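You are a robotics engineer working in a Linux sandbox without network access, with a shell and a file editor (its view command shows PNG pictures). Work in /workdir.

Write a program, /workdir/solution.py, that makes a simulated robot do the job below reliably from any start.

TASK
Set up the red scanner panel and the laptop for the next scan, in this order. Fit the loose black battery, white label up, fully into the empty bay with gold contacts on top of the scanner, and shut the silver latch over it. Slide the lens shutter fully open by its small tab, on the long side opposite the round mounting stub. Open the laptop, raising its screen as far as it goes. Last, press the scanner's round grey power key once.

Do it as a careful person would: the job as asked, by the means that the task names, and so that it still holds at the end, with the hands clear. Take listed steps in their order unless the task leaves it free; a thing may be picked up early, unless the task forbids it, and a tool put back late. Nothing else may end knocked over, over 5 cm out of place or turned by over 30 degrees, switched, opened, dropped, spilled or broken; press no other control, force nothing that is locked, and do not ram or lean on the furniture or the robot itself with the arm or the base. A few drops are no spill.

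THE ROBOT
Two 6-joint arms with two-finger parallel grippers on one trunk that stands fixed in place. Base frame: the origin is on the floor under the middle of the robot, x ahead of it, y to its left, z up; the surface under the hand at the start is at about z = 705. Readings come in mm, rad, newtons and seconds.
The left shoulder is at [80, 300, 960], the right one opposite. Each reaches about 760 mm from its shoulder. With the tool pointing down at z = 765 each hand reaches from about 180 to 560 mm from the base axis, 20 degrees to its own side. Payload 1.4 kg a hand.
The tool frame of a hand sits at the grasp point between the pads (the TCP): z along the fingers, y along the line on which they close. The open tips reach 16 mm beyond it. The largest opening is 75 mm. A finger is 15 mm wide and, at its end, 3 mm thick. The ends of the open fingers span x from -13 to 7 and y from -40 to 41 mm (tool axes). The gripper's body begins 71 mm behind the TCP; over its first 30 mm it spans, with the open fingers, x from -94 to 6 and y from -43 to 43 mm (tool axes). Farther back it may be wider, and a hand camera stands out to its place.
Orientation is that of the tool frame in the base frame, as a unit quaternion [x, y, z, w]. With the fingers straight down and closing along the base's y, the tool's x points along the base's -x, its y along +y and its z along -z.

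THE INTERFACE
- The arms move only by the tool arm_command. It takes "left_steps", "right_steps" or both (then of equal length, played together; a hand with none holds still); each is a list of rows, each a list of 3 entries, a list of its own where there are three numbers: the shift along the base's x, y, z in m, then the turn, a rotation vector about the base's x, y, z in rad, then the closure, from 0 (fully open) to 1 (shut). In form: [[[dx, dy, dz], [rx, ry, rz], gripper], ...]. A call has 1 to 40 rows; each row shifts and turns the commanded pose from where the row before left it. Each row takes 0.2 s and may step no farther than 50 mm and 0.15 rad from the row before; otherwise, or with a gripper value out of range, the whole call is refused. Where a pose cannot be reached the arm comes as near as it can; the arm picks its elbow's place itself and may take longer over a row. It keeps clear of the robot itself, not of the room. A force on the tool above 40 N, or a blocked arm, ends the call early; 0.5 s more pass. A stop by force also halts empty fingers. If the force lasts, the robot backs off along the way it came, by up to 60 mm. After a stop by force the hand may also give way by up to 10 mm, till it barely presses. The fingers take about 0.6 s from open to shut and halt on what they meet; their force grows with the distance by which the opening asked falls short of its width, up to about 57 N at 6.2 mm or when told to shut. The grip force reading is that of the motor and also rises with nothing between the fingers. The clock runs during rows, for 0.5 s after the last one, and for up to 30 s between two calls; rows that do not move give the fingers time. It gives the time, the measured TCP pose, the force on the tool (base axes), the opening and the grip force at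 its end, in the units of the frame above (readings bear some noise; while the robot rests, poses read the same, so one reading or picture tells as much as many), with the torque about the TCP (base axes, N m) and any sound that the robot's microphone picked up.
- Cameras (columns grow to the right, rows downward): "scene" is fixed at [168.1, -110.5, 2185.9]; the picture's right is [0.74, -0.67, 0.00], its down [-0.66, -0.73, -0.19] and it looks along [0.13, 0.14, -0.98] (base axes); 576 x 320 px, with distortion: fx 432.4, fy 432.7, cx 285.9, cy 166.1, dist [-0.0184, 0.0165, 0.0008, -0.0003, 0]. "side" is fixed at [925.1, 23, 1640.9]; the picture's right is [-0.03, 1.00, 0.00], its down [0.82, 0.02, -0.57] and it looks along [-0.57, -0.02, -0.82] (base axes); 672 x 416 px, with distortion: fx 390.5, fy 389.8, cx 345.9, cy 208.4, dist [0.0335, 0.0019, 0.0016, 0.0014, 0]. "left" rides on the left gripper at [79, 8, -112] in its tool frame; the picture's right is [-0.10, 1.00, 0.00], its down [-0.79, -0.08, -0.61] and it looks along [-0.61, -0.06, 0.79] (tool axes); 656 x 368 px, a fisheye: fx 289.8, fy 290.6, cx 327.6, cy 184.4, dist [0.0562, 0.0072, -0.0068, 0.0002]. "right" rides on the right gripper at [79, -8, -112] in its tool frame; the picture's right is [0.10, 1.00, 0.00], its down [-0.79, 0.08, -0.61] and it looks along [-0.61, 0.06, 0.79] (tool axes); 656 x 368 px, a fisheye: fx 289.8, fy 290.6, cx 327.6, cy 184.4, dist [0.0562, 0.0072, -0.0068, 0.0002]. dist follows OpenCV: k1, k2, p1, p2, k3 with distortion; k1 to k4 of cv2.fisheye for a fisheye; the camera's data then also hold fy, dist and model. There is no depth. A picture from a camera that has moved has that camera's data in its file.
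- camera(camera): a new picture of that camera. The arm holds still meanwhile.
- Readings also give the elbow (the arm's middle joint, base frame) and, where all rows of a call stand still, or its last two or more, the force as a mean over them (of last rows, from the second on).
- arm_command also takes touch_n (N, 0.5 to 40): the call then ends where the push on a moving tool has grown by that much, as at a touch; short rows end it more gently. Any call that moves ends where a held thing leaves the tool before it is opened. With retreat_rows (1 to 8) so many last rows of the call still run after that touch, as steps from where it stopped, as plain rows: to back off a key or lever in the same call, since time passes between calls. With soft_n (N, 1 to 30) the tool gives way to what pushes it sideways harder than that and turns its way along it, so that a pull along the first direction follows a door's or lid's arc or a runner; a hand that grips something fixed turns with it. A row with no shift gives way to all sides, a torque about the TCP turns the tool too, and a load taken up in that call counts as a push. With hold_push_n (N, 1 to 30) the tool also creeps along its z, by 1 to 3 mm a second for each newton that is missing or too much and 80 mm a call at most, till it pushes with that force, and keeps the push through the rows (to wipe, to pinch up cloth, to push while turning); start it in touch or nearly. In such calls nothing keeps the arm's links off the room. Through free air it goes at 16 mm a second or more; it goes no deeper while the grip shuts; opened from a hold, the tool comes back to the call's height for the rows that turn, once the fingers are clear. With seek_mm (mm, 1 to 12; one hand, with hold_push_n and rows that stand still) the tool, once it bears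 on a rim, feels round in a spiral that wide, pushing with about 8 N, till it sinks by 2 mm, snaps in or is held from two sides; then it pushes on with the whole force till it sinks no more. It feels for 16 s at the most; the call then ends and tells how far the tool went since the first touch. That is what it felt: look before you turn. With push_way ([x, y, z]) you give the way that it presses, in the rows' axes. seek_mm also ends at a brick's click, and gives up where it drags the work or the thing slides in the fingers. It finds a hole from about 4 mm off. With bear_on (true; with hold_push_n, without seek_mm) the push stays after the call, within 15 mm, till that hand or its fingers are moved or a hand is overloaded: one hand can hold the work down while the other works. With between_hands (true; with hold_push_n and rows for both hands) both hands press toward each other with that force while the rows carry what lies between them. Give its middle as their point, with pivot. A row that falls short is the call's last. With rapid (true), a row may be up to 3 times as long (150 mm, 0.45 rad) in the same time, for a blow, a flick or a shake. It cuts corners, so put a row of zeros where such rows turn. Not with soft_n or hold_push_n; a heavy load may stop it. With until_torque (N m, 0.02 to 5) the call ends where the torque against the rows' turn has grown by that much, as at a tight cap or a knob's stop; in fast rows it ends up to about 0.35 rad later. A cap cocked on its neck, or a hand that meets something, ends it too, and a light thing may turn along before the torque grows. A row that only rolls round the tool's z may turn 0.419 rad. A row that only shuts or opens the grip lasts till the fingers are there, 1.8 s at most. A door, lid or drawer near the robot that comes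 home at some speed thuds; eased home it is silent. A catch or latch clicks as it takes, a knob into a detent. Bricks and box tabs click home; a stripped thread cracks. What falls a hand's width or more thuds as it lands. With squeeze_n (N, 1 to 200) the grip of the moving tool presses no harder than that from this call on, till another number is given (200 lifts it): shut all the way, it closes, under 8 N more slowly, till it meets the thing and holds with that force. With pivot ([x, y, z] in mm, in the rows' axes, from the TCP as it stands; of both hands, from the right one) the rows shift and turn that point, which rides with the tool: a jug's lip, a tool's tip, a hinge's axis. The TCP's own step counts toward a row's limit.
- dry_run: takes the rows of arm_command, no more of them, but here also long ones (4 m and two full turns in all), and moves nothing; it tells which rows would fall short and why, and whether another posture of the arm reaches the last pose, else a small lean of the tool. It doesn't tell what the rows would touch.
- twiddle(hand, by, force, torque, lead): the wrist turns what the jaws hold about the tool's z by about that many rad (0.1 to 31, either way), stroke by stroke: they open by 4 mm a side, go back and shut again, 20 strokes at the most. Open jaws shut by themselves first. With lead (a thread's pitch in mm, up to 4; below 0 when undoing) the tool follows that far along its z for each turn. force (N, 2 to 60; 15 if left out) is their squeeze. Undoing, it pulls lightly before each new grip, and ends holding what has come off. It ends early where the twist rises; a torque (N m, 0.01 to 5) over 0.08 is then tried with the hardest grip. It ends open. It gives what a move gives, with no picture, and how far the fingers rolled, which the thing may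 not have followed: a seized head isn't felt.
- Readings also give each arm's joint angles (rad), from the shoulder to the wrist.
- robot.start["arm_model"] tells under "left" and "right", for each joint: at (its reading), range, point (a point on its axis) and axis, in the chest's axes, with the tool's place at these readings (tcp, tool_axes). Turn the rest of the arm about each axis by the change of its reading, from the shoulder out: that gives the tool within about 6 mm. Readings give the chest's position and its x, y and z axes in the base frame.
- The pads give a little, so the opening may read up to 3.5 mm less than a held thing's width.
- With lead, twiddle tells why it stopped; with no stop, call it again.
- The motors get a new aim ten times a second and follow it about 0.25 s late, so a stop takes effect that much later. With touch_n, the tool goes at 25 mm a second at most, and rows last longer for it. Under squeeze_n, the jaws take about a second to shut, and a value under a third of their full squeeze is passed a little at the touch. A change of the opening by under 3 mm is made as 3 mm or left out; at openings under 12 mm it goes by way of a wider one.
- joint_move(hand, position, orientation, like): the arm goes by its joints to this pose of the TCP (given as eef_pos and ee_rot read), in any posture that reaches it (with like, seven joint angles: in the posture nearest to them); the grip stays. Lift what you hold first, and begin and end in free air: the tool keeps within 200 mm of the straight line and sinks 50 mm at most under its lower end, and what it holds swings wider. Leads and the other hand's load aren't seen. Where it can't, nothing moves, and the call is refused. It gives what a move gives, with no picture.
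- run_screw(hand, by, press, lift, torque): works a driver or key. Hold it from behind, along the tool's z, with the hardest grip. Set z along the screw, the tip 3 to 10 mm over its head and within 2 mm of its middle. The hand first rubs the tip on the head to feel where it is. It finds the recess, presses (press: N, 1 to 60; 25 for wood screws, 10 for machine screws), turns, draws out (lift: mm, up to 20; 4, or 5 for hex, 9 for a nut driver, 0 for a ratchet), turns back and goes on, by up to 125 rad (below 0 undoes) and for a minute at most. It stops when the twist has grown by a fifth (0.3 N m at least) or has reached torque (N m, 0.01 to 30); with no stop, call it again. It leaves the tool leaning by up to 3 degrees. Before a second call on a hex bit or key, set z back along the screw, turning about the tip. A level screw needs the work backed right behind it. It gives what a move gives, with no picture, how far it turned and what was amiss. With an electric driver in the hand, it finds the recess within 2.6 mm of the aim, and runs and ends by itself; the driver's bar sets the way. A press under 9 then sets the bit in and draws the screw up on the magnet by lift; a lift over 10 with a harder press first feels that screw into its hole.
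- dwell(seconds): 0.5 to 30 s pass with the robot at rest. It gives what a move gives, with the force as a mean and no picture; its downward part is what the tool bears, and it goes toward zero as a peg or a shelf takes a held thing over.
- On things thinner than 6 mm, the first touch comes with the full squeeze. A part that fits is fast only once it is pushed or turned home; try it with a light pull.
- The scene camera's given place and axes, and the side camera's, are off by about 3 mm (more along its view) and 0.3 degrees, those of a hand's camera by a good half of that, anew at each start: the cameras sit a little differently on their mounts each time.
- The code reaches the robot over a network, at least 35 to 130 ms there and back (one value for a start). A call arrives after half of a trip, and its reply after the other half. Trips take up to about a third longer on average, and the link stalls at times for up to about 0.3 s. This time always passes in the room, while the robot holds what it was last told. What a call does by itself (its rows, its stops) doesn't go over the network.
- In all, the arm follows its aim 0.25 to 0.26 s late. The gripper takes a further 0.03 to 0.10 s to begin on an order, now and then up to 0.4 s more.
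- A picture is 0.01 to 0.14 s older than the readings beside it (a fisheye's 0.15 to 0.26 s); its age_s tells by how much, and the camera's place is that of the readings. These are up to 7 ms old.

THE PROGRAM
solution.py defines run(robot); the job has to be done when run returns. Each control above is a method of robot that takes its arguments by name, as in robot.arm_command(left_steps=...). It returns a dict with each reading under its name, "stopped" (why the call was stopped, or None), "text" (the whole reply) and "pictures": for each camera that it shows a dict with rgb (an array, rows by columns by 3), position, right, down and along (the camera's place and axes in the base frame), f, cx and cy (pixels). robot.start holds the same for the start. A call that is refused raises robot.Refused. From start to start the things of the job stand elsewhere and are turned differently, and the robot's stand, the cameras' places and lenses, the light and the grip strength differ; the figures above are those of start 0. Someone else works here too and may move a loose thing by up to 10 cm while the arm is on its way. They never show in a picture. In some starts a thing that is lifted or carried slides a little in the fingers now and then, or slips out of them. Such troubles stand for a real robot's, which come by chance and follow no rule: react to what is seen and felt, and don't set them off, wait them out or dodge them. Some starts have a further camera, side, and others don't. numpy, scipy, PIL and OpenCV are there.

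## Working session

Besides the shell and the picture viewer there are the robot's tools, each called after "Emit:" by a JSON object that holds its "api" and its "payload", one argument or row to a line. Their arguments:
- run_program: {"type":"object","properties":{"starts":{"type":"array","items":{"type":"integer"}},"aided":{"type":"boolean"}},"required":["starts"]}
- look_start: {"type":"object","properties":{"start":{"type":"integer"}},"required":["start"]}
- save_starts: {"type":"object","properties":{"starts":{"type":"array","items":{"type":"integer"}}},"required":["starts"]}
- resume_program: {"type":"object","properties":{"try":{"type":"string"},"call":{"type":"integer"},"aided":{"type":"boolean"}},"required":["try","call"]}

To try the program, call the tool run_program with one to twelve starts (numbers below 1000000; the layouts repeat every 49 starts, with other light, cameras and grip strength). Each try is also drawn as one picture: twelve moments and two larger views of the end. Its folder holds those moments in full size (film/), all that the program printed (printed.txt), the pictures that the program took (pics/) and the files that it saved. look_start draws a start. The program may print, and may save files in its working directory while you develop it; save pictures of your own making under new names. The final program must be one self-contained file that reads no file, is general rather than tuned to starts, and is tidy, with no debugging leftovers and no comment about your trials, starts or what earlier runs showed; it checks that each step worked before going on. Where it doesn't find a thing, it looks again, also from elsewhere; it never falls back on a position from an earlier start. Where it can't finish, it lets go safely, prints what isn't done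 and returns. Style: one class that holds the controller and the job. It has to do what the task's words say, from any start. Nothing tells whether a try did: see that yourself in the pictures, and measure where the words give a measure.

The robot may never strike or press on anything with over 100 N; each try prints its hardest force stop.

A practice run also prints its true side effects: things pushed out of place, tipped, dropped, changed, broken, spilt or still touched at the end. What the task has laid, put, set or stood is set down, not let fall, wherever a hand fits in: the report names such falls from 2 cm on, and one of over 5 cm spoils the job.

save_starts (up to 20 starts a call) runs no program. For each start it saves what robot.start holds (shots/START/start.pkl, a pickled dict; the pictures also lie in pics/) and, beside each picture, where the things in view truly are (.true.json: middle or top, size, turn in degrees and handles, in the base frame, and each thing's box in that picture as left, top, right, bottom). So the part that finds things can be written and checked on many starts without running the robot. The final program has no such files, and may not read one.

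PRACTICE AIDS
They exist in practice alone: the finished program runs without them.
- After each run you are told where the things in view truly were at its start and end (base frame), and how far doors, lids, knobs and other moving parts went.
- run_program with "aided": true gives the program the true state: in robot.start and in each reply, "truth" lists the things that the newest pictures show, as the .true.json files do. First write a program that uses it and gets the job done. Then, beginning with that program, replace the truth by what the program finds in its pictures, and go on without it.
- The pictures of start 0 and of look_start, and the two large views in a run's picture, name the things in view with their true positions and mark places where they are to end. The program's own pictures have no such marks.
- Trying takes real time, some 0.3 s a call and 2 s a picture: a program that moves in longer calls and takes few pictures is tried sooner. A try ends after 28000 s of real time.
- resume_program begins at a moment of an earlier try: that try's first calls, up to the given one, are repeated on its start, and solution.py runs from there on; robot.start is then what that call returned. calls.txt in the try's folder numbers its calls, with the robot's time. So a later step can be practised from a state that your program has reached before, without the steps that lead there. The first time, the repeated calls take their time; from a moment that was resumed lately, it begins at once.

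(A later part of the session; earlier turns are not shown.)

```bash
cd /workdir; ls; wc -l src/*.py; cat tools/build.sh; cat src/10_geometry.py
```

```text
__pycache__
exp
pics
runs
shots
solution.py
src
start0
tools
v
  272 src/10_geometry.py
  187 src/20_vision.py
  277 src/30_filter.py
  210 src/40_motion.py
   83 src/50_find.py
  177 src/60_battery.py
   89 src/70_controls.py
   74 src/75_laptop.py
  124 src/80_drag.py
 1493 total
#!/bin/bash
# build.sh [experiment]: concatenates src/*.py (and the debug class plus an experiment) into solution.py
cd /workdir; cat src/*.py > tools/sol.py
if [ -n "$1" ]; then cat src/*.py tools/dbg.py $1 > solution.py; else cp tools/sol.py solution.py; fi
python3 -m py_compile solution.py
"""Sets up the scanner panel and the laptop: battery, latch, shutter, lid, power key.

Lengths are in mm, angles in rad, poses are 4 x 4 frames in the robot's base frame. One
Kalman filter holds the places of the things and the errors of the arms and cameras; each
picture corrects it by a fit of the things' edges. Moves are chosen from many candidates
by reach and clearance, and each step is checked in a picture before the next begins.
"""
from contextlib import contextmanager

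import cv2
import numpy as np
from scipy.sparse.csgraph import dijkstra
from scipy.spatial.transform import Rotation

DEG = np.pi / 180
TABLE = 705.0
SIDE = {'left': 1, 'right': -1}
OTHER = {'left': 'right', 'right': 'left'}


# ------------------------------------------------------------------------------ frames

def shift(x=0.0, y=0.0, z=0.0):
    """Frames moved by x, y and z, which may be arrays."""
    frames = np.zeros(np.broadcast(x, y, z).shape + (4, 4)) + np.eye(4)
    frames[..., 0, 3], frames[..., 1, 3], frames[..., 2, 3] = x, y, z
    return frames


def at(points):
    """Frames moved to the points."""
    return shift(*np.moveaxis(np.asarray(points, float), -1, 0))


def turn(axis, angle):
    """Frames turned about the axis 'x', 'y' or 'z'."""
    a, b = {'x': (1, 2), 'y': (2, 0), 'z': (0, 1)}[axis]
    frames = np.zeros(np.shape(angle) + (4, 4)) + np.eye(4)
    frames[..., a, a] = frames[..., b, b] = np.cos(angle)
    frames[..., b, a] = np.sin(angle)
    frames[..., a, b] = -np.sin(angle)
    return frames


def twist(six):
    """Frames from a shift and three angles."""
    six = np.asarray(six, float)
    return at(six[..., :3]) @ turn('z', six[..., 5]) @ turn('y', six[..., 4]) @ turn('x', six[..., 3])


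def inverse(frames):
    return np.linalg.inv(frames)


def carry(frames, points):
    """Points of a frame, seen from outside it."""
    points = np.asarray(points, float)
    if points.ndim == 1:
        return frames[..., :3, :3] @ points + frames[..., :3, 3]
    return points @ np.swapaxes(frames[..., :3, :3], -1, -2) + frames[..., None, :3, 3]


def rotation_between(start, end):
    """The rotation vector, in base axes, that turns one frame into another."""
    return Rotation.from_matrix(end[:3, :3] @ start[:3, :3].T).as_rotvec()


def heading(frame):
    return np.arctan2(frame[..., 1, 0], frame[..., 0, 0])


def wrap(angle):
    return (angle + np.pi) % (2 * np.pi) - np.pi


def norm(vectors):
    return np.linalg.norm(vectors, axis=-1)


def unit(vectors):
    return vectors / (norm(vectors)[..., None] + 1e-12)


def box_distance(points, low, high):
    beyond = np.maximum(np.maximum(low - points, points - high), 0)
    return np.sqrt(np.einsum('...i,...i', beyond, beyond))


def box_rim(low, high):
    """Points round the upper rim of a box."""
    share = np.linspace(0, 1, int(max(np.subtract(high, low)) / 25) + 3)
    x, y = np.concatenate([grid(share, (0, 1)), grid((0, 1), share)], 1)
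    return low + np.column_stack([x, y, np.full(len(x), 0.95)]) * np.subtract(high, low)


def grid(*axes):
    """All combinations of the axes' values, one flat array for each axis."""
    return [a.ravel() for a in np.meshgrid(*axes, indexing='ij')]


# --------------------------------------------------------------------------------- arm

LOWER = np.array([-2.583, -1.536, 0.035, -1.536, 0.035, -2.059])
UPPER = np.array([3.019, 2.059, 3.054, 1.536, 3.107, 2.059])
UPPER_ARM, FOREARM, WRIST, ELBOW_BEND = 264.0, 252.2, 73.8, 0.2403
PARK = np.array([-0.75, -0.55, 2.0, 0.92, np.pi / 2, 0.0])
SLACK = np.array([0.2, 0.7, 0.28, 0.3, 0.3, 0.27]) * DEG    # how far friction holds a joint behind its aim
STIFFNESS = np.array([65, 65, 65, 13, 13, 13]) * 1000.0       # N mm per rad
JOINT_LEVER = np.array([450, 450, 350, 200, 200, 100])
TOOL = shift(44.0, 0.0, 166.3)
DOWN = turn('y', np.pi)
TIP = shift(0.0, 0.0, 16.0)
OPEN = 75.0
# A finger's outline: height along the tool, its back edge and its thickness.
FINGER = np.array([[16, -5, 3], [6, -13, 3.5], [-12, -28, 6.5], [-31, -47, 13.5],
                   [-46, -67, 21], [-55, -93, 23], [-72, -93, 24]])


def arm_frames(hand, q):
    """The frames of shoulder, elbow, wrist, hand and tool at the joint angles q."""
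    s, q = SIDE[hand], np.moveaxis(np.asarray(q, float), -1, 0)
    shoulder = shift(60, 300 * s, 960) @ turn('z', -s * q[0]) @ shift(20) @ turn('y', q[1])
    elbow = shoulder @ shift(z=UPPER_ARM) @ turn('y', q[2] - ELBOW_BEND)
    wrist = elbow @ shift(z=FOREARM) @ turn('y', q[3] + ELBOW_BEND)
    palm = wrist @ shift(z=WRIST) @ turn('x', -s * (q[4] - np.pi / 2)) @ turn('z', -s * q[5])
    return shoulder, elbow, wrist, palm, palm @ TOOL


def forward(hand, q):
    return arm_frames(hand, q)[-1]


def backward(hand, poses):
    """The joint angles for tool poses; NaN where the arm is too short."""
    s = SIDE[hand]
    palm = shift(-60, -300 * s, -960) @ poses @ inverse(TOOL)
    swing = np.arctan2(palm[..., 1, 3], palm[..., 0, 3])
    palm = turn('z', -swing) @ palm
    pitch = np.arctan2(palm[..., 0, 2], palm[..., 2, 2]) % (2 * np.pi)
    yaw = np.arcsin(np.clip(-palm[..., 1, 2], -1, 1))
    rest = turn('x', -yaw) @ turn('y', -pitch) @ palm
    roll = np.arctan2(rest[..., 1, 0], rest[..., 0, 0])
    out = palm[..., 0, 3] - 20 - WRIST * np.sin(pitch)
    up = palm[..., 2, 3] - WRIST * np.cos(pitch)
    cosine = (out ** 2 + up ** 2 - UPPER_ARM ** 2 - FOREARM ** 2) / (2 * UPPER_ARM * FOREARM)
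    bend = np.arccos(np.where(np.abs(cosine) <= 1, cosine, np.nan))
    lift = np.arctan2(out, up) - np.arctan2(FOREARM * np.sin(bend), UPPER_ARM + FOREARM * np.cos(bend))
    return np.stack([-s * swing, lift, bend + ELBOW_BEND, pitch - lift - bend - ELBOW_BEND,
                     np.pi / 2 - s * yaw, -s * roll], -1)


def tip_slopes(hand, q):
    """How far the fingertips move for each joint's turn, in mm per rad."""
    tips = carry(forward(hand, np.vstack([q, q + 1e-4 * np.eye(6)])), TIP[:3, 3])
    return (tips[1:] - tips[0]) / 1e-4


def finger_balls(width):
    """Balls (x, y, z, radius) in the tool frame that fill both fingers, those of the tips first."""
    balls = []
    for z in (14.5, 9, 2, -6, -14, -24, -36, -50, -62):
        back, thick = (np.interp(-z, -FINGER[:, 0], FINGER[:, k]) for k in (1, 2))
        r = thick / 2
        for x in np.linspace(6.5 - r, back + r, 3 if z > 0 else 5):
            balls += [[x, side * (width / 2 + r), z, r] for side in (1, -1)]
    return np.array(balls)


TIP_BALLS = finger_balls(0)[:18]
# The gripper's body, its motor and, last, the camera on its stalk.
HAND_BALLS = np.array([[x, y, -86, 15] for x in (-79, -56, -32, -9) for y in (-28, 0, 28)]
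                      + [[-44, 0, -122, 36], [-44, 0, -166, 38], [20, 0, -132, 12], [50, 0, -128, 12],
                         [86, 0, -120, 22]], float)


def link_balls(frames):
    """Balls (x, y, z, radius) along the upper arm, the forearm and the wrist."""
    shoulder, elbow, wrist = frames[:3]
    centres = np.concatenate([carry(shoulder, [[0, 0, z] for z in (90, 150, 210, 264)]),
                              carry(elbow, [[0, 0, z] for z in (60, 120, 180, 252)]),
                              carry(wrist, [[0, 0, 37]])], -2)
    radii = np.broadcast_to([38, 38, 42, 55, 45, 38, 35, 40, 34.0], centres.shape[:-1])
    return np.concatenate([centres, radii[..., None]], -1)


def leaning(leans, spin_step=15):
    """Tool orientations that lean from straight down by the given degrees."""
    rows = [(lean, way, spin) for lean in leans for way in range(0, 360, 20 if lean else 360)
            for spin in range(0, 360, spin_step)]
    lean, way, spin = np.array(rows).T * DEG
    return turn('z', way) @ turn('y', -lean) @ turn('z', spin) @ DOWN


def angle_between(a, b):
    return np.arccos(np.clip((unit(a) * unit(b)).sum(-1), -1, 1))


def tip_lead(turns, ways):
    """How far the shut fingers reach beyond the middle of their tips, by orientation and way."""
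    return (carry(turns, TIP_BALLS[:, :3] - TIP[:3, 3]) @ np.transpose(ways) + TIP_BALLS[:, 3:]).max(-2)


def touching(points, ways, turns):
    """Poses of the shut hand, by orientation and point, whose tips bear on each point in its way."""
    return at(points - tip_lead(turns, ways)[..., None] * ways) @ turns[:, None] @ inverse(TIP)


def pinching(frame, pitches, depth):
    """Tool poses that close along the frame's y from above, with the tips depth below its origin."""
    flip, pitch = grid((0, np.pi), np.array(pitches) * DEG)
    height = 16 * np.cos(pitch) + np.where(pitch > 0, 6.5, -5) * np.sin(pitch) - depth
    return frame @ shift(z=height) @ turn('z', flip) @ turn('y', -pitch) @ DOWN


# ------------------------------------------------------------------------------ things

# Each part is a box (part, frame that it rides on, low corner, high corner).
PARTS = [
    ('table', 'room', (-2000, -2000, 0), (2000, 2000, TABLE)),
    ('trunk', 'room', (-78, -430, 800), (163, 430, 862)),
    ('trunk', 'room', (-70, -30, 862), (-10, 30, 1400)),
    ('trunk', 'room', (20, 260, 862), (110, 340, 990)),
    ('trunk', 'room', (20, -340, 862), (110, -260, 990)),
    ('scanner', 'scanner', (-22, -160, 0), (123, 160, 71)),
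    ('strip', 'scanner', (-68, -157, 0), (-22, 157, 69)),
    ('rim', 'scanner', (-68, 58, 60), (-22, 150, 75.5)),
    ('stub', 'scanner', (-121, -28, 7), (-68, 28, 63)),
    ('post', 'scanner', (-49, 48, 69), (-40, 57, 106)),
    ('bar', 'latch', (-6, -5.5, 99.5), (54, 5.5, 103.5)),
    ('fin', 'latch', (24, -3, 103), (54, 3, 117)),
    ('tab', 'shutter', (123, 7, 22), (140, 15, 52)),
    ('battery', 'battery', (-19, -42, 0), (19, 42, 30)),
    ('base', 'laptop', (-204, -284, 0), (204, 6, 35)),
    ('plug', 'laptop', (-275, -220, 0), (-204, -185, 35)),
    ('lid', 'lid', (-204, -270, -3.5), (204, -7, 8.5)),
]
BAY = shift(-44.6, 104.3, 69.0)
LATCH_PIVOT = shift(-44.6, 52.6)
POWER_KEY = np.array([-39.6, -122.0, 71.0])
SHUTTER_TRAVEL = 34.0
HINGE = shift(z=40.0)
RED_TOP = 71.0
LID_STOP = 130 * DEG
RIDERS = {'scanner': ('scanner', 'latch', 'shutter'), 'laptop': ('laptop', 'lid'), 'battery': ('battery',)}
# The middle of a thing's friction on the table, and how widely that friction is spread.
FOOTING = {'scanner': (shift(25, 0), 105), 'laptop': (shift(0, -130), 145)}


def battery_grasps():
    """Tool poses in the battery's frame, with the fingertips clear of the bay's rim, and how awkward each is."""
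    poses = np.concatenate([pinching(shift(0, along, 30) @ turn('z', np.pi / 2), range(-30, 61, 10), 18)
                            for along in (-20, -10, 0, 10, 20)])
    pitch = np.arcsin(-poses[:, 2, 0])
    return poses, 8 * np.abs(pitch + 10 * DEG) + 25 * np.maximum(pitch - 25 * DEG, 0) + 0.25 * np.abs(poses[:, 1, 3])


GRASPS, GRASP_COST = battery_grasps()


def slid(name, point, direction, steps):
    """A thing's poses, 10 mm apart and seen from the first, as a force at the point slides it over the table."""
    centre, radius = FOOTING[name]
    way, lever = turn('z', direction)[:3, 0], point - centre[:3, 3]
    half = turn('z', 5 * np.cross(lever, way)[2] / radius ** 2)
    step = centre @ half @ at(10 * way) @ half @ inverse(centre)
    return np.array([np.linalg.matrix_power(step, k) for k in range(steps + 1)])


def displacement(name, start, ends):
    """How far a thing is out of place, as a share of 50 mm and of 30 degrees."""
    change = inverse(start @ FOOTING[name][0]) @ ends @ FOOTING[name][0]
    return np.hypot(norm(change[..., :2, 3]) / 50, heading(change) / (30 * DEG))
```

```bash
cd /workdir; cat src/20_vision.py src/30_filter.py
```

```text
# ------------------------------------------------------------------------ how they look

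RED, GREEN, LIGHT, DARK, GOLD, PALE = range(6)
UP, EAST, NORTH = np.eye(3)[[2, 0, 1]]
EDGE = np.dtype([('point', float, 3), ('along', float, 3), ('out', float, 3), ('face', float, 3),
                 ('colour', int), ('from', int), ('frame', 'U8')])


def line(frame, start, end, out, colour, count, face=UP, seen_from=0):
    """Points on an edge of a coloured face; seen_from limits them to a view from outside (1) or inside (-1)."""
    start, end = np.array(start, float), np.array(end, float)
    return [(start + (k + 0.5) / count * (end - start), unit(end - start), out, face, colour, seen_from, frame)
            for k in range(count)]


def ring(frame, centre, radius, colour, count):
    """Points on the rim of a coloured disc."""
    outs = turn('z', np.arange(count) * 2 * np.pi / count)[:, :3, 0]
    return [(centre + radius * out, np.cross(UP, out), out, UP, colour, 0, frame) for out in outs]


def patch(frame, xs, ys, z, colour, counts, face=UP):
    """Points on the rim of a coloured rectangle."""
    points = []
    for k, sign in enumerate((-1, 1)):
        inset = 0.06 * (xs[1] - xs[0]), 0.06 * (ys[1] - ys[0])
        points += line(frame, (xs[0] + inset[0], ys[k], z), (xs[1] - inset[0], ys[k], z),
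                       sign * NORTH, colour, counts[0], face)
        points += line(frame, (xs[k], ys[0] + inset[1], z), (xs[k], ys[1] - inset[1], z),
                       sign * EAST, colour, counts[1], face)
    return points


def outline(frame, low, high, colour, spacing):
    """Points on all edges of a box, each to be seen only where it bounds the box's silhouette."""
    points, corners, axes = [], np.array([low, high], float), np.eye(3)
    for face, out, a, b in zip(*grid(range(3), range(3), (0, 1), (0, 1))):
        if face != out:
            along = 3 - face - out
            ends = corners.copy()
            ends[:, face], ends[:, out] = corners[a, face], corners[b, out]
            ends[:, along] += 0.05 * (high[along] - low[along]) * np.array([1, -1])
            points += line(frame, *ends, (2 * b - 1) * axes[out], colour,
                           int((high[along] - low[along]) / spacing), (2 * a - 1) * axes[face], -1)
    return points


def scanner_edges():
    points = line('scanner', (-22.1, -150, 69.8), (-22.1, 45, 69.8), -EAST, RED, 20)
    points += line('scanner', (-21.8, 66, 75.8), (-21.8, 147, 75.8), -EAST, RED, 12, seen_from=1)
    points += line('scanner', (-21.8, 66, 70.0), (-21.8, 147, 70.0), -EAST, RED, 12, seen_from=-1)
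    points += line('scanner', (117.5, -150, 71.2), (117.5, 150, 71.2), EAST, RED, 28)
    points += line('scanner', (-68, -150, 69), (-68, -35, 69), -EAST, DARK, 8, seen_from=-1)
    points += line('scanner', (-68, 66, 75.5), (-68, 147, 75.5), -EAST, DARK, 8, seen_from=-1)
    for side in (-1, 1):
        points += line('scanner', (-12, 160 * side, 71.2), (110, 160 * side, 71.2), side * NORTH, RED, 14,
                       seen_from=-1)
        for x in (-11.4, 108.5):
            points += ring('scanner', np.array([x, 147.7 * side, 71.5]), 2.3, PALE, 4)
    points += ring('scanner', POWER_KEY, 8.9, LIGHT, 10) + ring('scanner', POWER_KEY + 40 * NORTH, 8.9, GREEN, 10)
    for k in range(-2, 3):
        x = -45.6 + 5.2 * k
        for side in (-1, 1):
            y = 137.5 + 5.2 * side
            points += line('scanner', (x - 1, y, 70.3), (x + 1, y, 70.3), side * NORTH, GOLD, 1)
    for side in (-1, 1):
        x = -45.6 + 11.8 * side
        points += line('scanner', (x, 133, 70.3), (x, 142, 70.3), side * EAST, GOLD, 3)
    return points


EDGES = {name: np.array(points, EDGE) for name, points in {
    'scanner': scanner_edges(),
    'battery': patch('battery', (-12.3, 12.3), (-33, 33), 30, LIGHT, (6, 12)),
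    'laptop': outline('laptop', (-204, -284, 2), (204, 6, 34), DARK, 20)
    + outline('lid', (-204, -270, -3.5), (204, -7, 8.5), DARK, 20),
    'screen': patch('lid', (-190, 190), (-252, -36), -3.5, LIGHT, (20, 12), -UP),
    'latch': outline('latch', (-6, -5.5, 99.5), (54, 5.5, 103.5), LIGHT, 5),
    'shutter': outline('shutter', (123, 7, 22), (140, 15, 52), LIGHT, 4),
}.items()}


def spots(xs, ys, z, value, frame=np.eye(4)):
    """Marks (x, y, z, value) that tell where a thing has much (1) or little (0) of a colour."""
    points = carry(frame, np.column_stack(grid(xs, ys, [z])))
    return np.column_stack([points, np.full(len(points), value)])


def laptop_marks(angle):
    lid, across = HINGE @ turn('x', -angle), np.linspace(-188, 188, 8)
    marks = np.vstack([spots(across, np.linspace(-255, -20, 6), 8, 0, lid), spots(across, [-268], 35, 0),
                       spots([-226, 226], np.linspace(-255, -20, 6), 8, 1, lid),
                       spots(across, [28], 35, 1), spots(across, [-318, -345], 20, 1),
                       spots([-226, 226], [-275, -300], 35, 1)])
    marks[:, 2] = np.round(marks[:, 2] / 25) * 25
    return {LIGHT: marks}


SCANNER_MARKS = {
    RED: np.vstack([spots([-12, 28, 68, 107], np.linspace(-150, 150, 8), 70, 1),
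                    spots([-34, 132], np.linspace(-150, 150, 8), 70, 0),
                    spots([-12, 28, 68, 107], [-178, 178], 70, 0)]),
    LIGHT: np.vstack([spots([-32, -58], [-145, -105, -65, 75, 95, 115], 70, 0),
                      spots([-100, 160], [-145, -105, -65, 75, 110, 145], 70, 1)])}
BATTERY_MARKS = {
    LIGHT: np.vstack([spots([-8, 0, 8], np.linspace(-28, 28, 7), 30, 1),
                      spots([-16.5, 16.5], np.linspace(-30, 30, 7), 30, 0),
                      spots([-14, -7, 0, 7, 14], [-38.5, 38.5], 30, 0)])}


def project(view, points):
    """The pixels of points given in the camera's frame."""
    x, y, z = np.moveaxis(points, -1, 0)
    k = view['dist']
    if view['model'] == 'fisheye':
        radius = np.hypot(x, y) + 1e-9
        angle = np.arctan2(radius, z)
        square = np.minimum(angle ** 2, 2.5)
        scale = angle * (1 + square * (k[0] + square * (k[1] + square * (k[2] + square * k[3])))) / radius
        u, v = x * scale, y * scale
    else:
        a, b = x / np.maximum(z, 1), y / np.maximum(z, 1)
        square = np.minimum(a * a + b * b, 2)
        scale = 1 + square * (k[0] + square * (k[1] + square * k[4]))
        u = a * scale + 2 * k[2] * a * b + k[3] * (square + 2 * a * a)
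        v = b * scale + k[2] * (square + 2 * b * b) + 2 * k[3] * a * b
    return np.stack([view['f'] * u + view['cx'], view['fy'] * v + view['cy']], -1)


def sample(image, pixels):
    """An image's values at the pixels, 0 outside it."""
    flat = np.clip(pixels.reshape(-1, 2), -1e4, 1e4).astype(np.float32)
    padded = np.vstack([flat, np.zeros((1024 - len(flat) % 1024, 2), np.float32)]).reshape(-1, 1024, 2)
    return cv2.remap(image, padded, None, cv2.INTER_LINEAR).ravel()[:len(flat)].reshape(pixels.shape[:-1])


def colour_planes(rgb):
    """The planes RED to PALE of a picture, freed of its exposure and colour cast."""
    image = cv2.GaussianBlur(rgb.astype(np.float32), (0, 0), 0.7)
    light = image.mean(2)
    bright = image[light >= np.percentile(light, 60)]
    cast = np.median(bright / bright.mean(1, keepdims=True), 0)
    red, green, blue = np.moveaxis(image / np.clip(cast, 0.8, 1.2) / np.percentile(light, 90), -1, 0)
    light = (red + green + blue) / 3
    return [np.float32(plane) for plane in (red - green, green - red, light, -light, red - blue, green - red)]


def find_edges(view, colours, pixels, normals, reach):
    """How far along its normal the best fall of each colour lies, and its contrast (0 if there is none)."""
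    steps = np.arange(-np.ceil(reach.max()) - 1.5, np.ceil(reach.max()) + 1.6, 0.5)
    middle = pixels[:, None] + normals[:, None] * steps[:, None]
    lanes = middle[:, :, None] + (normals[:, ::-1] * [1, -1])[:, None, None] * np.array([-1, 0, 1])[:, None]
    profile = np.zeros(middle.shape[:2], np.float32)
    for colour in set(colours):
        profile[colours == colour] = sample(view['planes'][colour], lanes[colours == colour]).mean(2)
    light, free = sample(view['planes'][LIGHT], middle), sample(view['free'], middle) > 0.5
    fall, steps = profile[:, :-4] - profile[:, 4:], steps[2:-2]
    contrast = fall / (light[:, :-4] + light[:, 4:] + 0.2)
    peak = (fall[:, 1:-1] >= fall[:, :-2]) & (fall[:, 1:-1] > fall[:, 2:]) & free[:, 3:-3]
    nearness = 1 - 0.6 * (steps[1:-1] / reach[:, None]) ** 2
    worth = peak * np.sqrt(np.maximum(fall * contrast, 0))[:, 1:-1] * (fall[:, 1:-1] > 0) * nearness * (nearness > 0.39)
    rows, best = np.arange(len(pixels)), worth.argmax(1) + 1
    before, top, after = (fall[rows, best + k] for k in (-1, 0, 1))
    offset = steps[best] + 0.25 * (before - after) / np.minimum(before - 2 * top + after, -1e-6)
    found = worth.max(1) > 0
    return offset * found, contrast[rows, best] * found


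def box_crossed(origin, points, low, high):
    """Whether the straight way from origin to each point goes right through the box."""
    way = points - origin
    way = np.where(np.abs(way) < 1e-9, 1e-9, way)
    a, b = (np.add(low, 1.5) - origin) / way, (np.subtract(high, 1.5) - origin) / way
    enter, leave = np.minimum(a, b).max(-1), np.maximum(a, b).min(-1)
    return (enter < leave) & (enter > 0) & (leave < 1)


# What the filter holds, and how uncertain each value is at first.
UNKNOWNS = {'scanner': [0] * 6, 'laptop': [0] * 6, 'battery': [0] * 6, 'latch': [0], 'shutter': [0], 'lid': [0],
            'scene mount': [3, 3, 5] + [0.005] * 3, 'side mount': [3, 3, 5] + [0.005] * 3}
PLAY = np.array([0.003, 0.003, 0.004, 0.008, 0.008, 0.008])
for _hand in SIDE:
    UNKNOWNS.update({_hand: [0.035] * 6, _hand + ' play': list(PLAY), _hand + ' mount': [1.5] * 3 + [0.003] * 3})
_ENDS = np.cumsum([len(spread) for spread in UNKNOWNS.values()])
SLOT = {name: slice(end - len(UNKNOWNS[name]), end) for name, end in zip(UNKNOWNS, _ENDS)}


class ScanSetup:
    """The controller of both arms and the job that it does."""

    def __init__(self, robot):
        self.robot = robot
        self.heard = ''
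        self.take_readings(robot.start)
        self.fixed_cameras = [name for name in ('scene', 'side') if name in robot.start['pictures']]
        self.state = np.zeros(_ENDS[-1])
        self.spread = np.diag(np.concatenate(list(UNKNOWNS.values())) ** 2)
        self.state[SLOT['lid']] = 30 * DEG
        self.anchor = {}
        self.home = {}
        self.holder = 'room'
        self.battery_known = False
        self.calibrated = set()
        self.lens = {}
        self.aim = {hand: self.read_joints(hand) for hand in SIDE}
        self.drag = {hand: np.zeros(6) for hand in SIDE}
        self.closure = {hand: 0.0 for hand in SIDE}
        self.last_seen = dict(self.aim)
        self.random = np.random.default_rng(0)

    # ------------------------------------------------------------------ what is known

    def read_joints(self, hand):
        return self.read[hand]

    def take_readings(self, readings):
        """Keeps a reply, and the joint angles that agree best with both its angles and its tool poses."""
        self.readings, self.read = readings, {}
        for hand in SIDE:
            q = np.delete(np.array(readings[hand + '_joint angles'], float), 2)
            slopes, error = tip_slopes(hand, q), readings[hand + '_eef_pos'] - forward(hand, q)[:3, 3]
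            self.read[hand] = q + slopes @ np.linalg.solve(slopes.T @ slopes + 300 ** 2 * np.eye(3), error)
        self.heard += str(readings.get('heard') or '')

    def arm_error(self, hand, state=None):
        state = self.state if state is None else state
        return state[..., SLOT[hand]] + state[..., SLOT[hand + ' play']]

    def joints(self, hand):
        """The joint angles as they truly are."""
        return self.read_joints(hand) + self.arm_error(hand)

    def tool(self, hand):
        return forward(hand, self.joints(hand))

    def width(self, hand):
        return self.readings[hand + '_width']

    def value(self, name):
        return self.state[SLOT[name]][0]

    def frames(self, state=None):
        """The frames of the hands and of all things found so far."""
        state = self.state if state is None else state
        frames = {hand: forward(hand, self.read_joints(hand) + self.arm_error(hand, state)) for hand in SIDE}
        frames['room'] = np.eye(4)
        for name in ('scanner', 'laptop', 'battery'):
            if name in self.anchor:
                parent = frames[self.holder if name == 'battery' else 'room']
                frames[name] = parent @ self.anchor[name] @ twist(state[..., SLOT[name]])
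        latch, shutter, lid = (state[..., SLOT[name].start] for name in ('latch', 'shutter', 'lid'))
        if 'scanner' in frames:
            frames['latch'] = frames['scanner'] @ LATCH_PIVOT @ turn('z', latch)
            frames['shutter'] = frames['scanner'] @ shift(y=shutter)
        if 'laptop' in frames:
            frames['lid'] = frames['laptop'] @ HINGE @ turn('x', -lid)
        return frames

    def frame(self, name):
        return self.frames()[name]

    def assume(self, name, value, spread):
        """Sets a part of the state anew, with the given uncertainty."""
        slot = SLOT[name]
        self.state[slot] = value
        self.spread[slot, :] = self.spread[:, slot] = 0
        self.spread[slot, slot] = np.diag(np.atleast_1d(spread) ** 2.0)

    def place(self, name, pose, spread, holder='room'):
        """Takes a thing to be at the pose; the battery may ride on a hand or on the scanner."""
        if name == 'battery':
            self.holder = holder
        self.anchor[name] = inverse(self.frame(holder)) @ pose
        self.assume(name, 0, spread)

    @contextmanager
    def supposing(self, name, pose):
        """Takes a thing to be at the pose for the time of a plan."""
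        anchor = self.anchor[name]
        self.anchor[name] = pose @ inverse(twist(self.state[SLOT[name]]))
        yield
        self.anchor[name] = anchor

    def riders(self, name):
        """The frames that move with a thing."""
        return RIDERS[name] + ('battery',) * (self.holder == name)

    def doubt(self, name, spread):
        """Makes a part of the state less certain."""
        self.spread[SLOT[name], SLOT[name]] += np.diag(np.atleast_1d(spread) ** 2.0)

    # ------------------------------------------------------------------------- seeing

    def look(self, camera):
        """Takes a picture and prepares it: its colour planes and where the robot does not hide it."""
        view = dict(self.robot.camera(camera=camera)['pictures'][camera], name=camera)
        given = at(view['position'])
        given[:3, :3] = Rotation.from_matrix(np.array([view['right'], view['down'], view['along']]).T).as_matrix()
        if camera not in self.lens:
            self.lens[camera] = inverse(forward(camera, self.read_joints(camera))) @ given if camera in SIDE else given
        for hand in SIDE:
            slot, moved = SLOT[hand + ' play'], np.abs(self.read_joints(hand) - self.last_seen[hand]).sum()
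            kept = np.exp(-moved / 0.8 - 0.02)
            self.state[slot] *= kept
            self.spread[slot, :] *= kept
            self.spread[:, slot] *= kept
            self.doubt(hand + ' play', PLAY * np.sqrt(1 - kept ** 2))
            self.last_seen[hand] = self.read_joints(hand)
        view['planes'] = colour_planes(view['rgb'])
        view['free'] = self.free_pixels(view)
        return view

    def camera_frame(self, view, state=None, frames=None):
        state = self.state if state is None else state
        parent = (frames or self.frames(state))[view['name'] if view['name'] in SIDE else 'room']
        return parent @ self.lens[view['name']] @ twist(state[..., SLOT[view['name'] + ' mount']])

    def free_pixels(self, view):
        """1 where the picture is not covered by the robot's arms or by the lens's dark corners."""
        hidden = np.zeros(view['rgb'].shape[:2], np.uint8)
        to_camera = inverse(self.camera_frame(view))
        for hand in SIDE:
            frames = arm_frames(hand, self.joints(hand))
            if hand == view['name']:
                half = self.width(hand) / 2
                blocks = [[[x, side * (half + y), z] for z, back, thick in pair for x in (7, back) for y in (0, thick)]
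                          for pair in zip(FINGER, FINGER[1:]) for side in (1, -1)]
                blocks += [np.column_stack(grid((7, -60), (y, y + 8), (-63, -110))) for y in range(-48, 48, 8)]
                for block in blocks:
                    corners = project(view, carry(to_camera @ frames[-1], block))
                    cv2.fillConvexPoly(hidden, cv2.convexHull(np.int32(np.round(corners))), 1)
            else:
                balls = np.vstack([finger_balls(self.width(hand)), HAND_BALLS])
                balls[:, :3] = carry(frames[-1], balls[:, :3])
                balls = np.vstack([balls, link_balls(frames)])
                centres = carry(to_camera, balls[:, :3])
                for pixel, centre, radius in zip(project(view, centres), centres, balls[:, 3] + 10):
                    if centre[2] > radius:
                        cv2.circle(hidden, np.int32(np.round(pixel)).tolist(),
                                   int(view['f'] * radius / norm(centre)), 1, -1)
        rows, columns = np.indices(hidden.shape)
        if view['model'] == 'fisheye':
            hidden[np.hypot(columns - view['cx'], rows - view['cy']) > 1.125 * view['f']] = 1
        hidden[[0, -1]] = hidden[:, [0, -1]] = 1
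        size = 11 if view['name'] in SIDE else 5
        return np.float32(1 - cv2.dilate(hidden, np.ones((size, size), np.uint8)))

    def in_sight(self, eye, points, frames, ignore=()):
        """Whether no known thing stands between the eye and each point."""
        clear = np.ones(np.broadcast(eye, points).shape[:-1], bool)
        for part, name, low, high in PARTS:
            if name in frames and name not in ignore:
                inside = inverse(frames[name])
                clear &= ~box_crossed(carry(inside, eye), carry(inside, points), low, high)
        return clear

    def edge_pixels(self, view, edges, state, offset=0):
        frames = self.frames(state)
        to_camera = inverse(self.camera_frame(view, state, frames))
        points, local = edges['point'] + offset, np.zeros(state.shape[:-1] + (len(edges), 3))
        for name in set(edges['frame']):
            mine = edges['frame'] == name
            local[..., mine, :] = carry(to_camera @ frames[name], points[mine])
        return project(view, local)

    def visible_edges(self, view, edges, state):
        """Those of the edges that the picture should show, their pixels, normals and pixels per mm."""
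        frames = self.frames(state)
        eye = self.camera_frame(view, state, frames)[:3, 3]
        points, towards = np.zeros((2, len(edges), 3))
        for name in set(edges['frame']):
            mine = edges['frame'] == name
            points[mine] = carry(frames[name], edges['point'][mine])
            towards[mine] = carry(inverse(frames[name]), eye) - edges['point'][mine]
        pixels = self.edge_pixels(view, edges, state)
        along = unit(self.edge_pixels(view, edges, state, 0.3 * edges['along']) - pixels)
        normals = along[:, ::-1] * [1, -1]
        outward = ((self.edge_pixels(view, edges, state, 0.3 * edges['out']) - pixels) * normals).sum(1)
        seen = (((unit(towards) * edges['face']).sum(1) > 0.06) & (sample(view['free'], pixels) > 0.9)
                & ((towards * edges['out']).sum(1) * edges['from'] >= 0) & self.in_sight(eye, points, frames))
        return edges[seen], pixels[seen], (normals * np.sign(outward)[:, None])[seen], view['f'] / norm(towards[seen])

    def match(self, view, *names):
        """Fits the state to the named edges in a picture: (share of them found, their number, state, spread)."""
        model = np.concatenate([EDGES[name] for name in names])
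        values, axes = np.linalg.eigh(self.spread)
        root = (axes * np.sqrt(np.maximum(values, 0)))[:, values > 1e-14]
        step, size = np.zeros(root.shape[1]), root.shape[1]
        for widest in (40, 24, 12, 6, 3.5, 2.5, 2.5):
            state = self.state + root @ step
            edges, pixels, normals, scale = self.visible_edges(view, model, state)
            if len(edges) < 8:
                return 0.0, 0, self.state, self.spread
            moved = self.edge_pixels(view, edges, state + 1e-3 * root.T)
            slope = ((moved - pixels) * normals).sum(2).T / 1e-3
            reach = np.minimum(widest, 3 * norm(slope) + 2.5)
            offset, contrast = find_edges(view, edges['colour'], pixels, normals, reach)
            found, wanted, miss = contrast > 0.035, offset + slope @ step, offset
            for _ in range(6):
                weight = found / (0.8 + 0.6 * scale) ** 2 / (1 + (miss / np.maximum(reach / 4, 0.8)) ** 2)
                stiffness = np.eye(size) + slope.T @ (slope * weight[:, None])
                step = np.linalg.solve(stiffness, slope.T @ (weight * wanted))
                miss = wanted - slope @ step
        good = found & (np.abs(miss) < 1.2 + 0.3 * scale)
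        share = good.mean() if step @ step < 60 else 0.0
        return share, int(good.sum()), self.state + root @ step, root @ np.linalg.solve(stiffness, root.T)

    def correct(self, view, *names, share=0.6, least=14):
        """Corrects the state by the named edges if the picture shows them about where they are expected."""
        found, count, state, spread = self.match(view, *names)
        if found < share or count < least:
            return False
        self.state, self.spread = state, spread
        return True

    def scan(self, view, name, values, spread, *edges):
        """Tries the values for a moving part and keeps the one whose edges fit best; False if none fits."""
        before, fits = (self.state.copy(), self.spread.copy()), []
        for value in values:
            self.assume(name, value, spread)
            fits.append(self.match(view, *edges))
            self.state, self.spread = before[0].copy(), before[1].copy()
        share, count, state, spread = max(fits, key=lambda fit: fit[0] * fit[1])
        if share > 0.55 and count >= 12:
            self.state, self.spread = state, spread
        return share > 0.55 and count >= 12

    def search(self, view, marks, centre, radius, step, yaws, floor=TABLE, count=4):
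        """The poses within radius of centre at which a thing's marks agree best with the picture, with their scores."""
        pad = int(max(norm(m[:, :2]).max() for m in marks.values()) / step) + 2
        size = 2 * int(radius / step) + 1
        axis = (np.arange(size + 2 * pad) - size // 2 - pad) * step
        xs, ys = np.meshgrid(centre[0] + axis, centre[1] + axis, indexing='ij')
        camera, frames = self.camera_frame(view), self.frames()
        fixed = {name: frames[name] for name in ('room',)}
        score = np.zeros((len(yaws), size, size), np.float32)
        for colour, points in marks.items():
            layers = {}
            for z in set(points[:, 2]):
                world = np.stack([xs, ys, np.full_like(xs, floor + z)], -1).reshape(-1, 3)
                pixels = project(view, carry(inverse(camera), world))
                free = (sample(view['free'], pixels) > 0.9) & self.in_sight(camera[:3, 3], world, fixed)
                seen = sample(view['planes'][colour], pixels) * free
                layers[z] = np.float32(np.stack([free, seen, seen ** 2]).reshape((3,) + xs.shape))
            for k, yaw in enumerate(yaws):
                sums = np.zeros((2, 3, size, size), np.float32)
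                cells = np.int32(np.round(carry(turn('z', yaw), points[:, :3])[:, :2] / step)) + pad
                for (i, j), (z, much) in zip(cells, points[:, 2:]):
                    sums[int(much)] += layers[z][:, i:i + size, j:j + size]
                total = sums.sum(0)
                number = total[0] + 1e-3
                means = sums[:, 1] / (sums[:, 0] + 1e-3)
                variance = np.maximum(total[2] / number - (total[1] / number) ** 2, 0)
                agreement = (means[1] - means[0]) * np.sqrt(sums[0, 0] * sums[1, 0] / (variance + 0.04 ** 2)) / number
                score[k] += agreement * np.minimum(number / (0.7 * len(points)), 1) / len(marks)
        best = []
        for _ in range(count):
            k, i, j = np.unravel_index(score.argmax(), score.shape)
            best.append((float(score[k, i, j]), shift(xs[i + pad, 0], ys[0, j + pad], floor) @ turn('z', yaws[k])))
            near = 6
            score[np.abs(wrap(yaws - yaws[k])) < 35 * DEG, max(i - near, 0):i + near, max(j - near, 0):j + near] = -1
        return best
```

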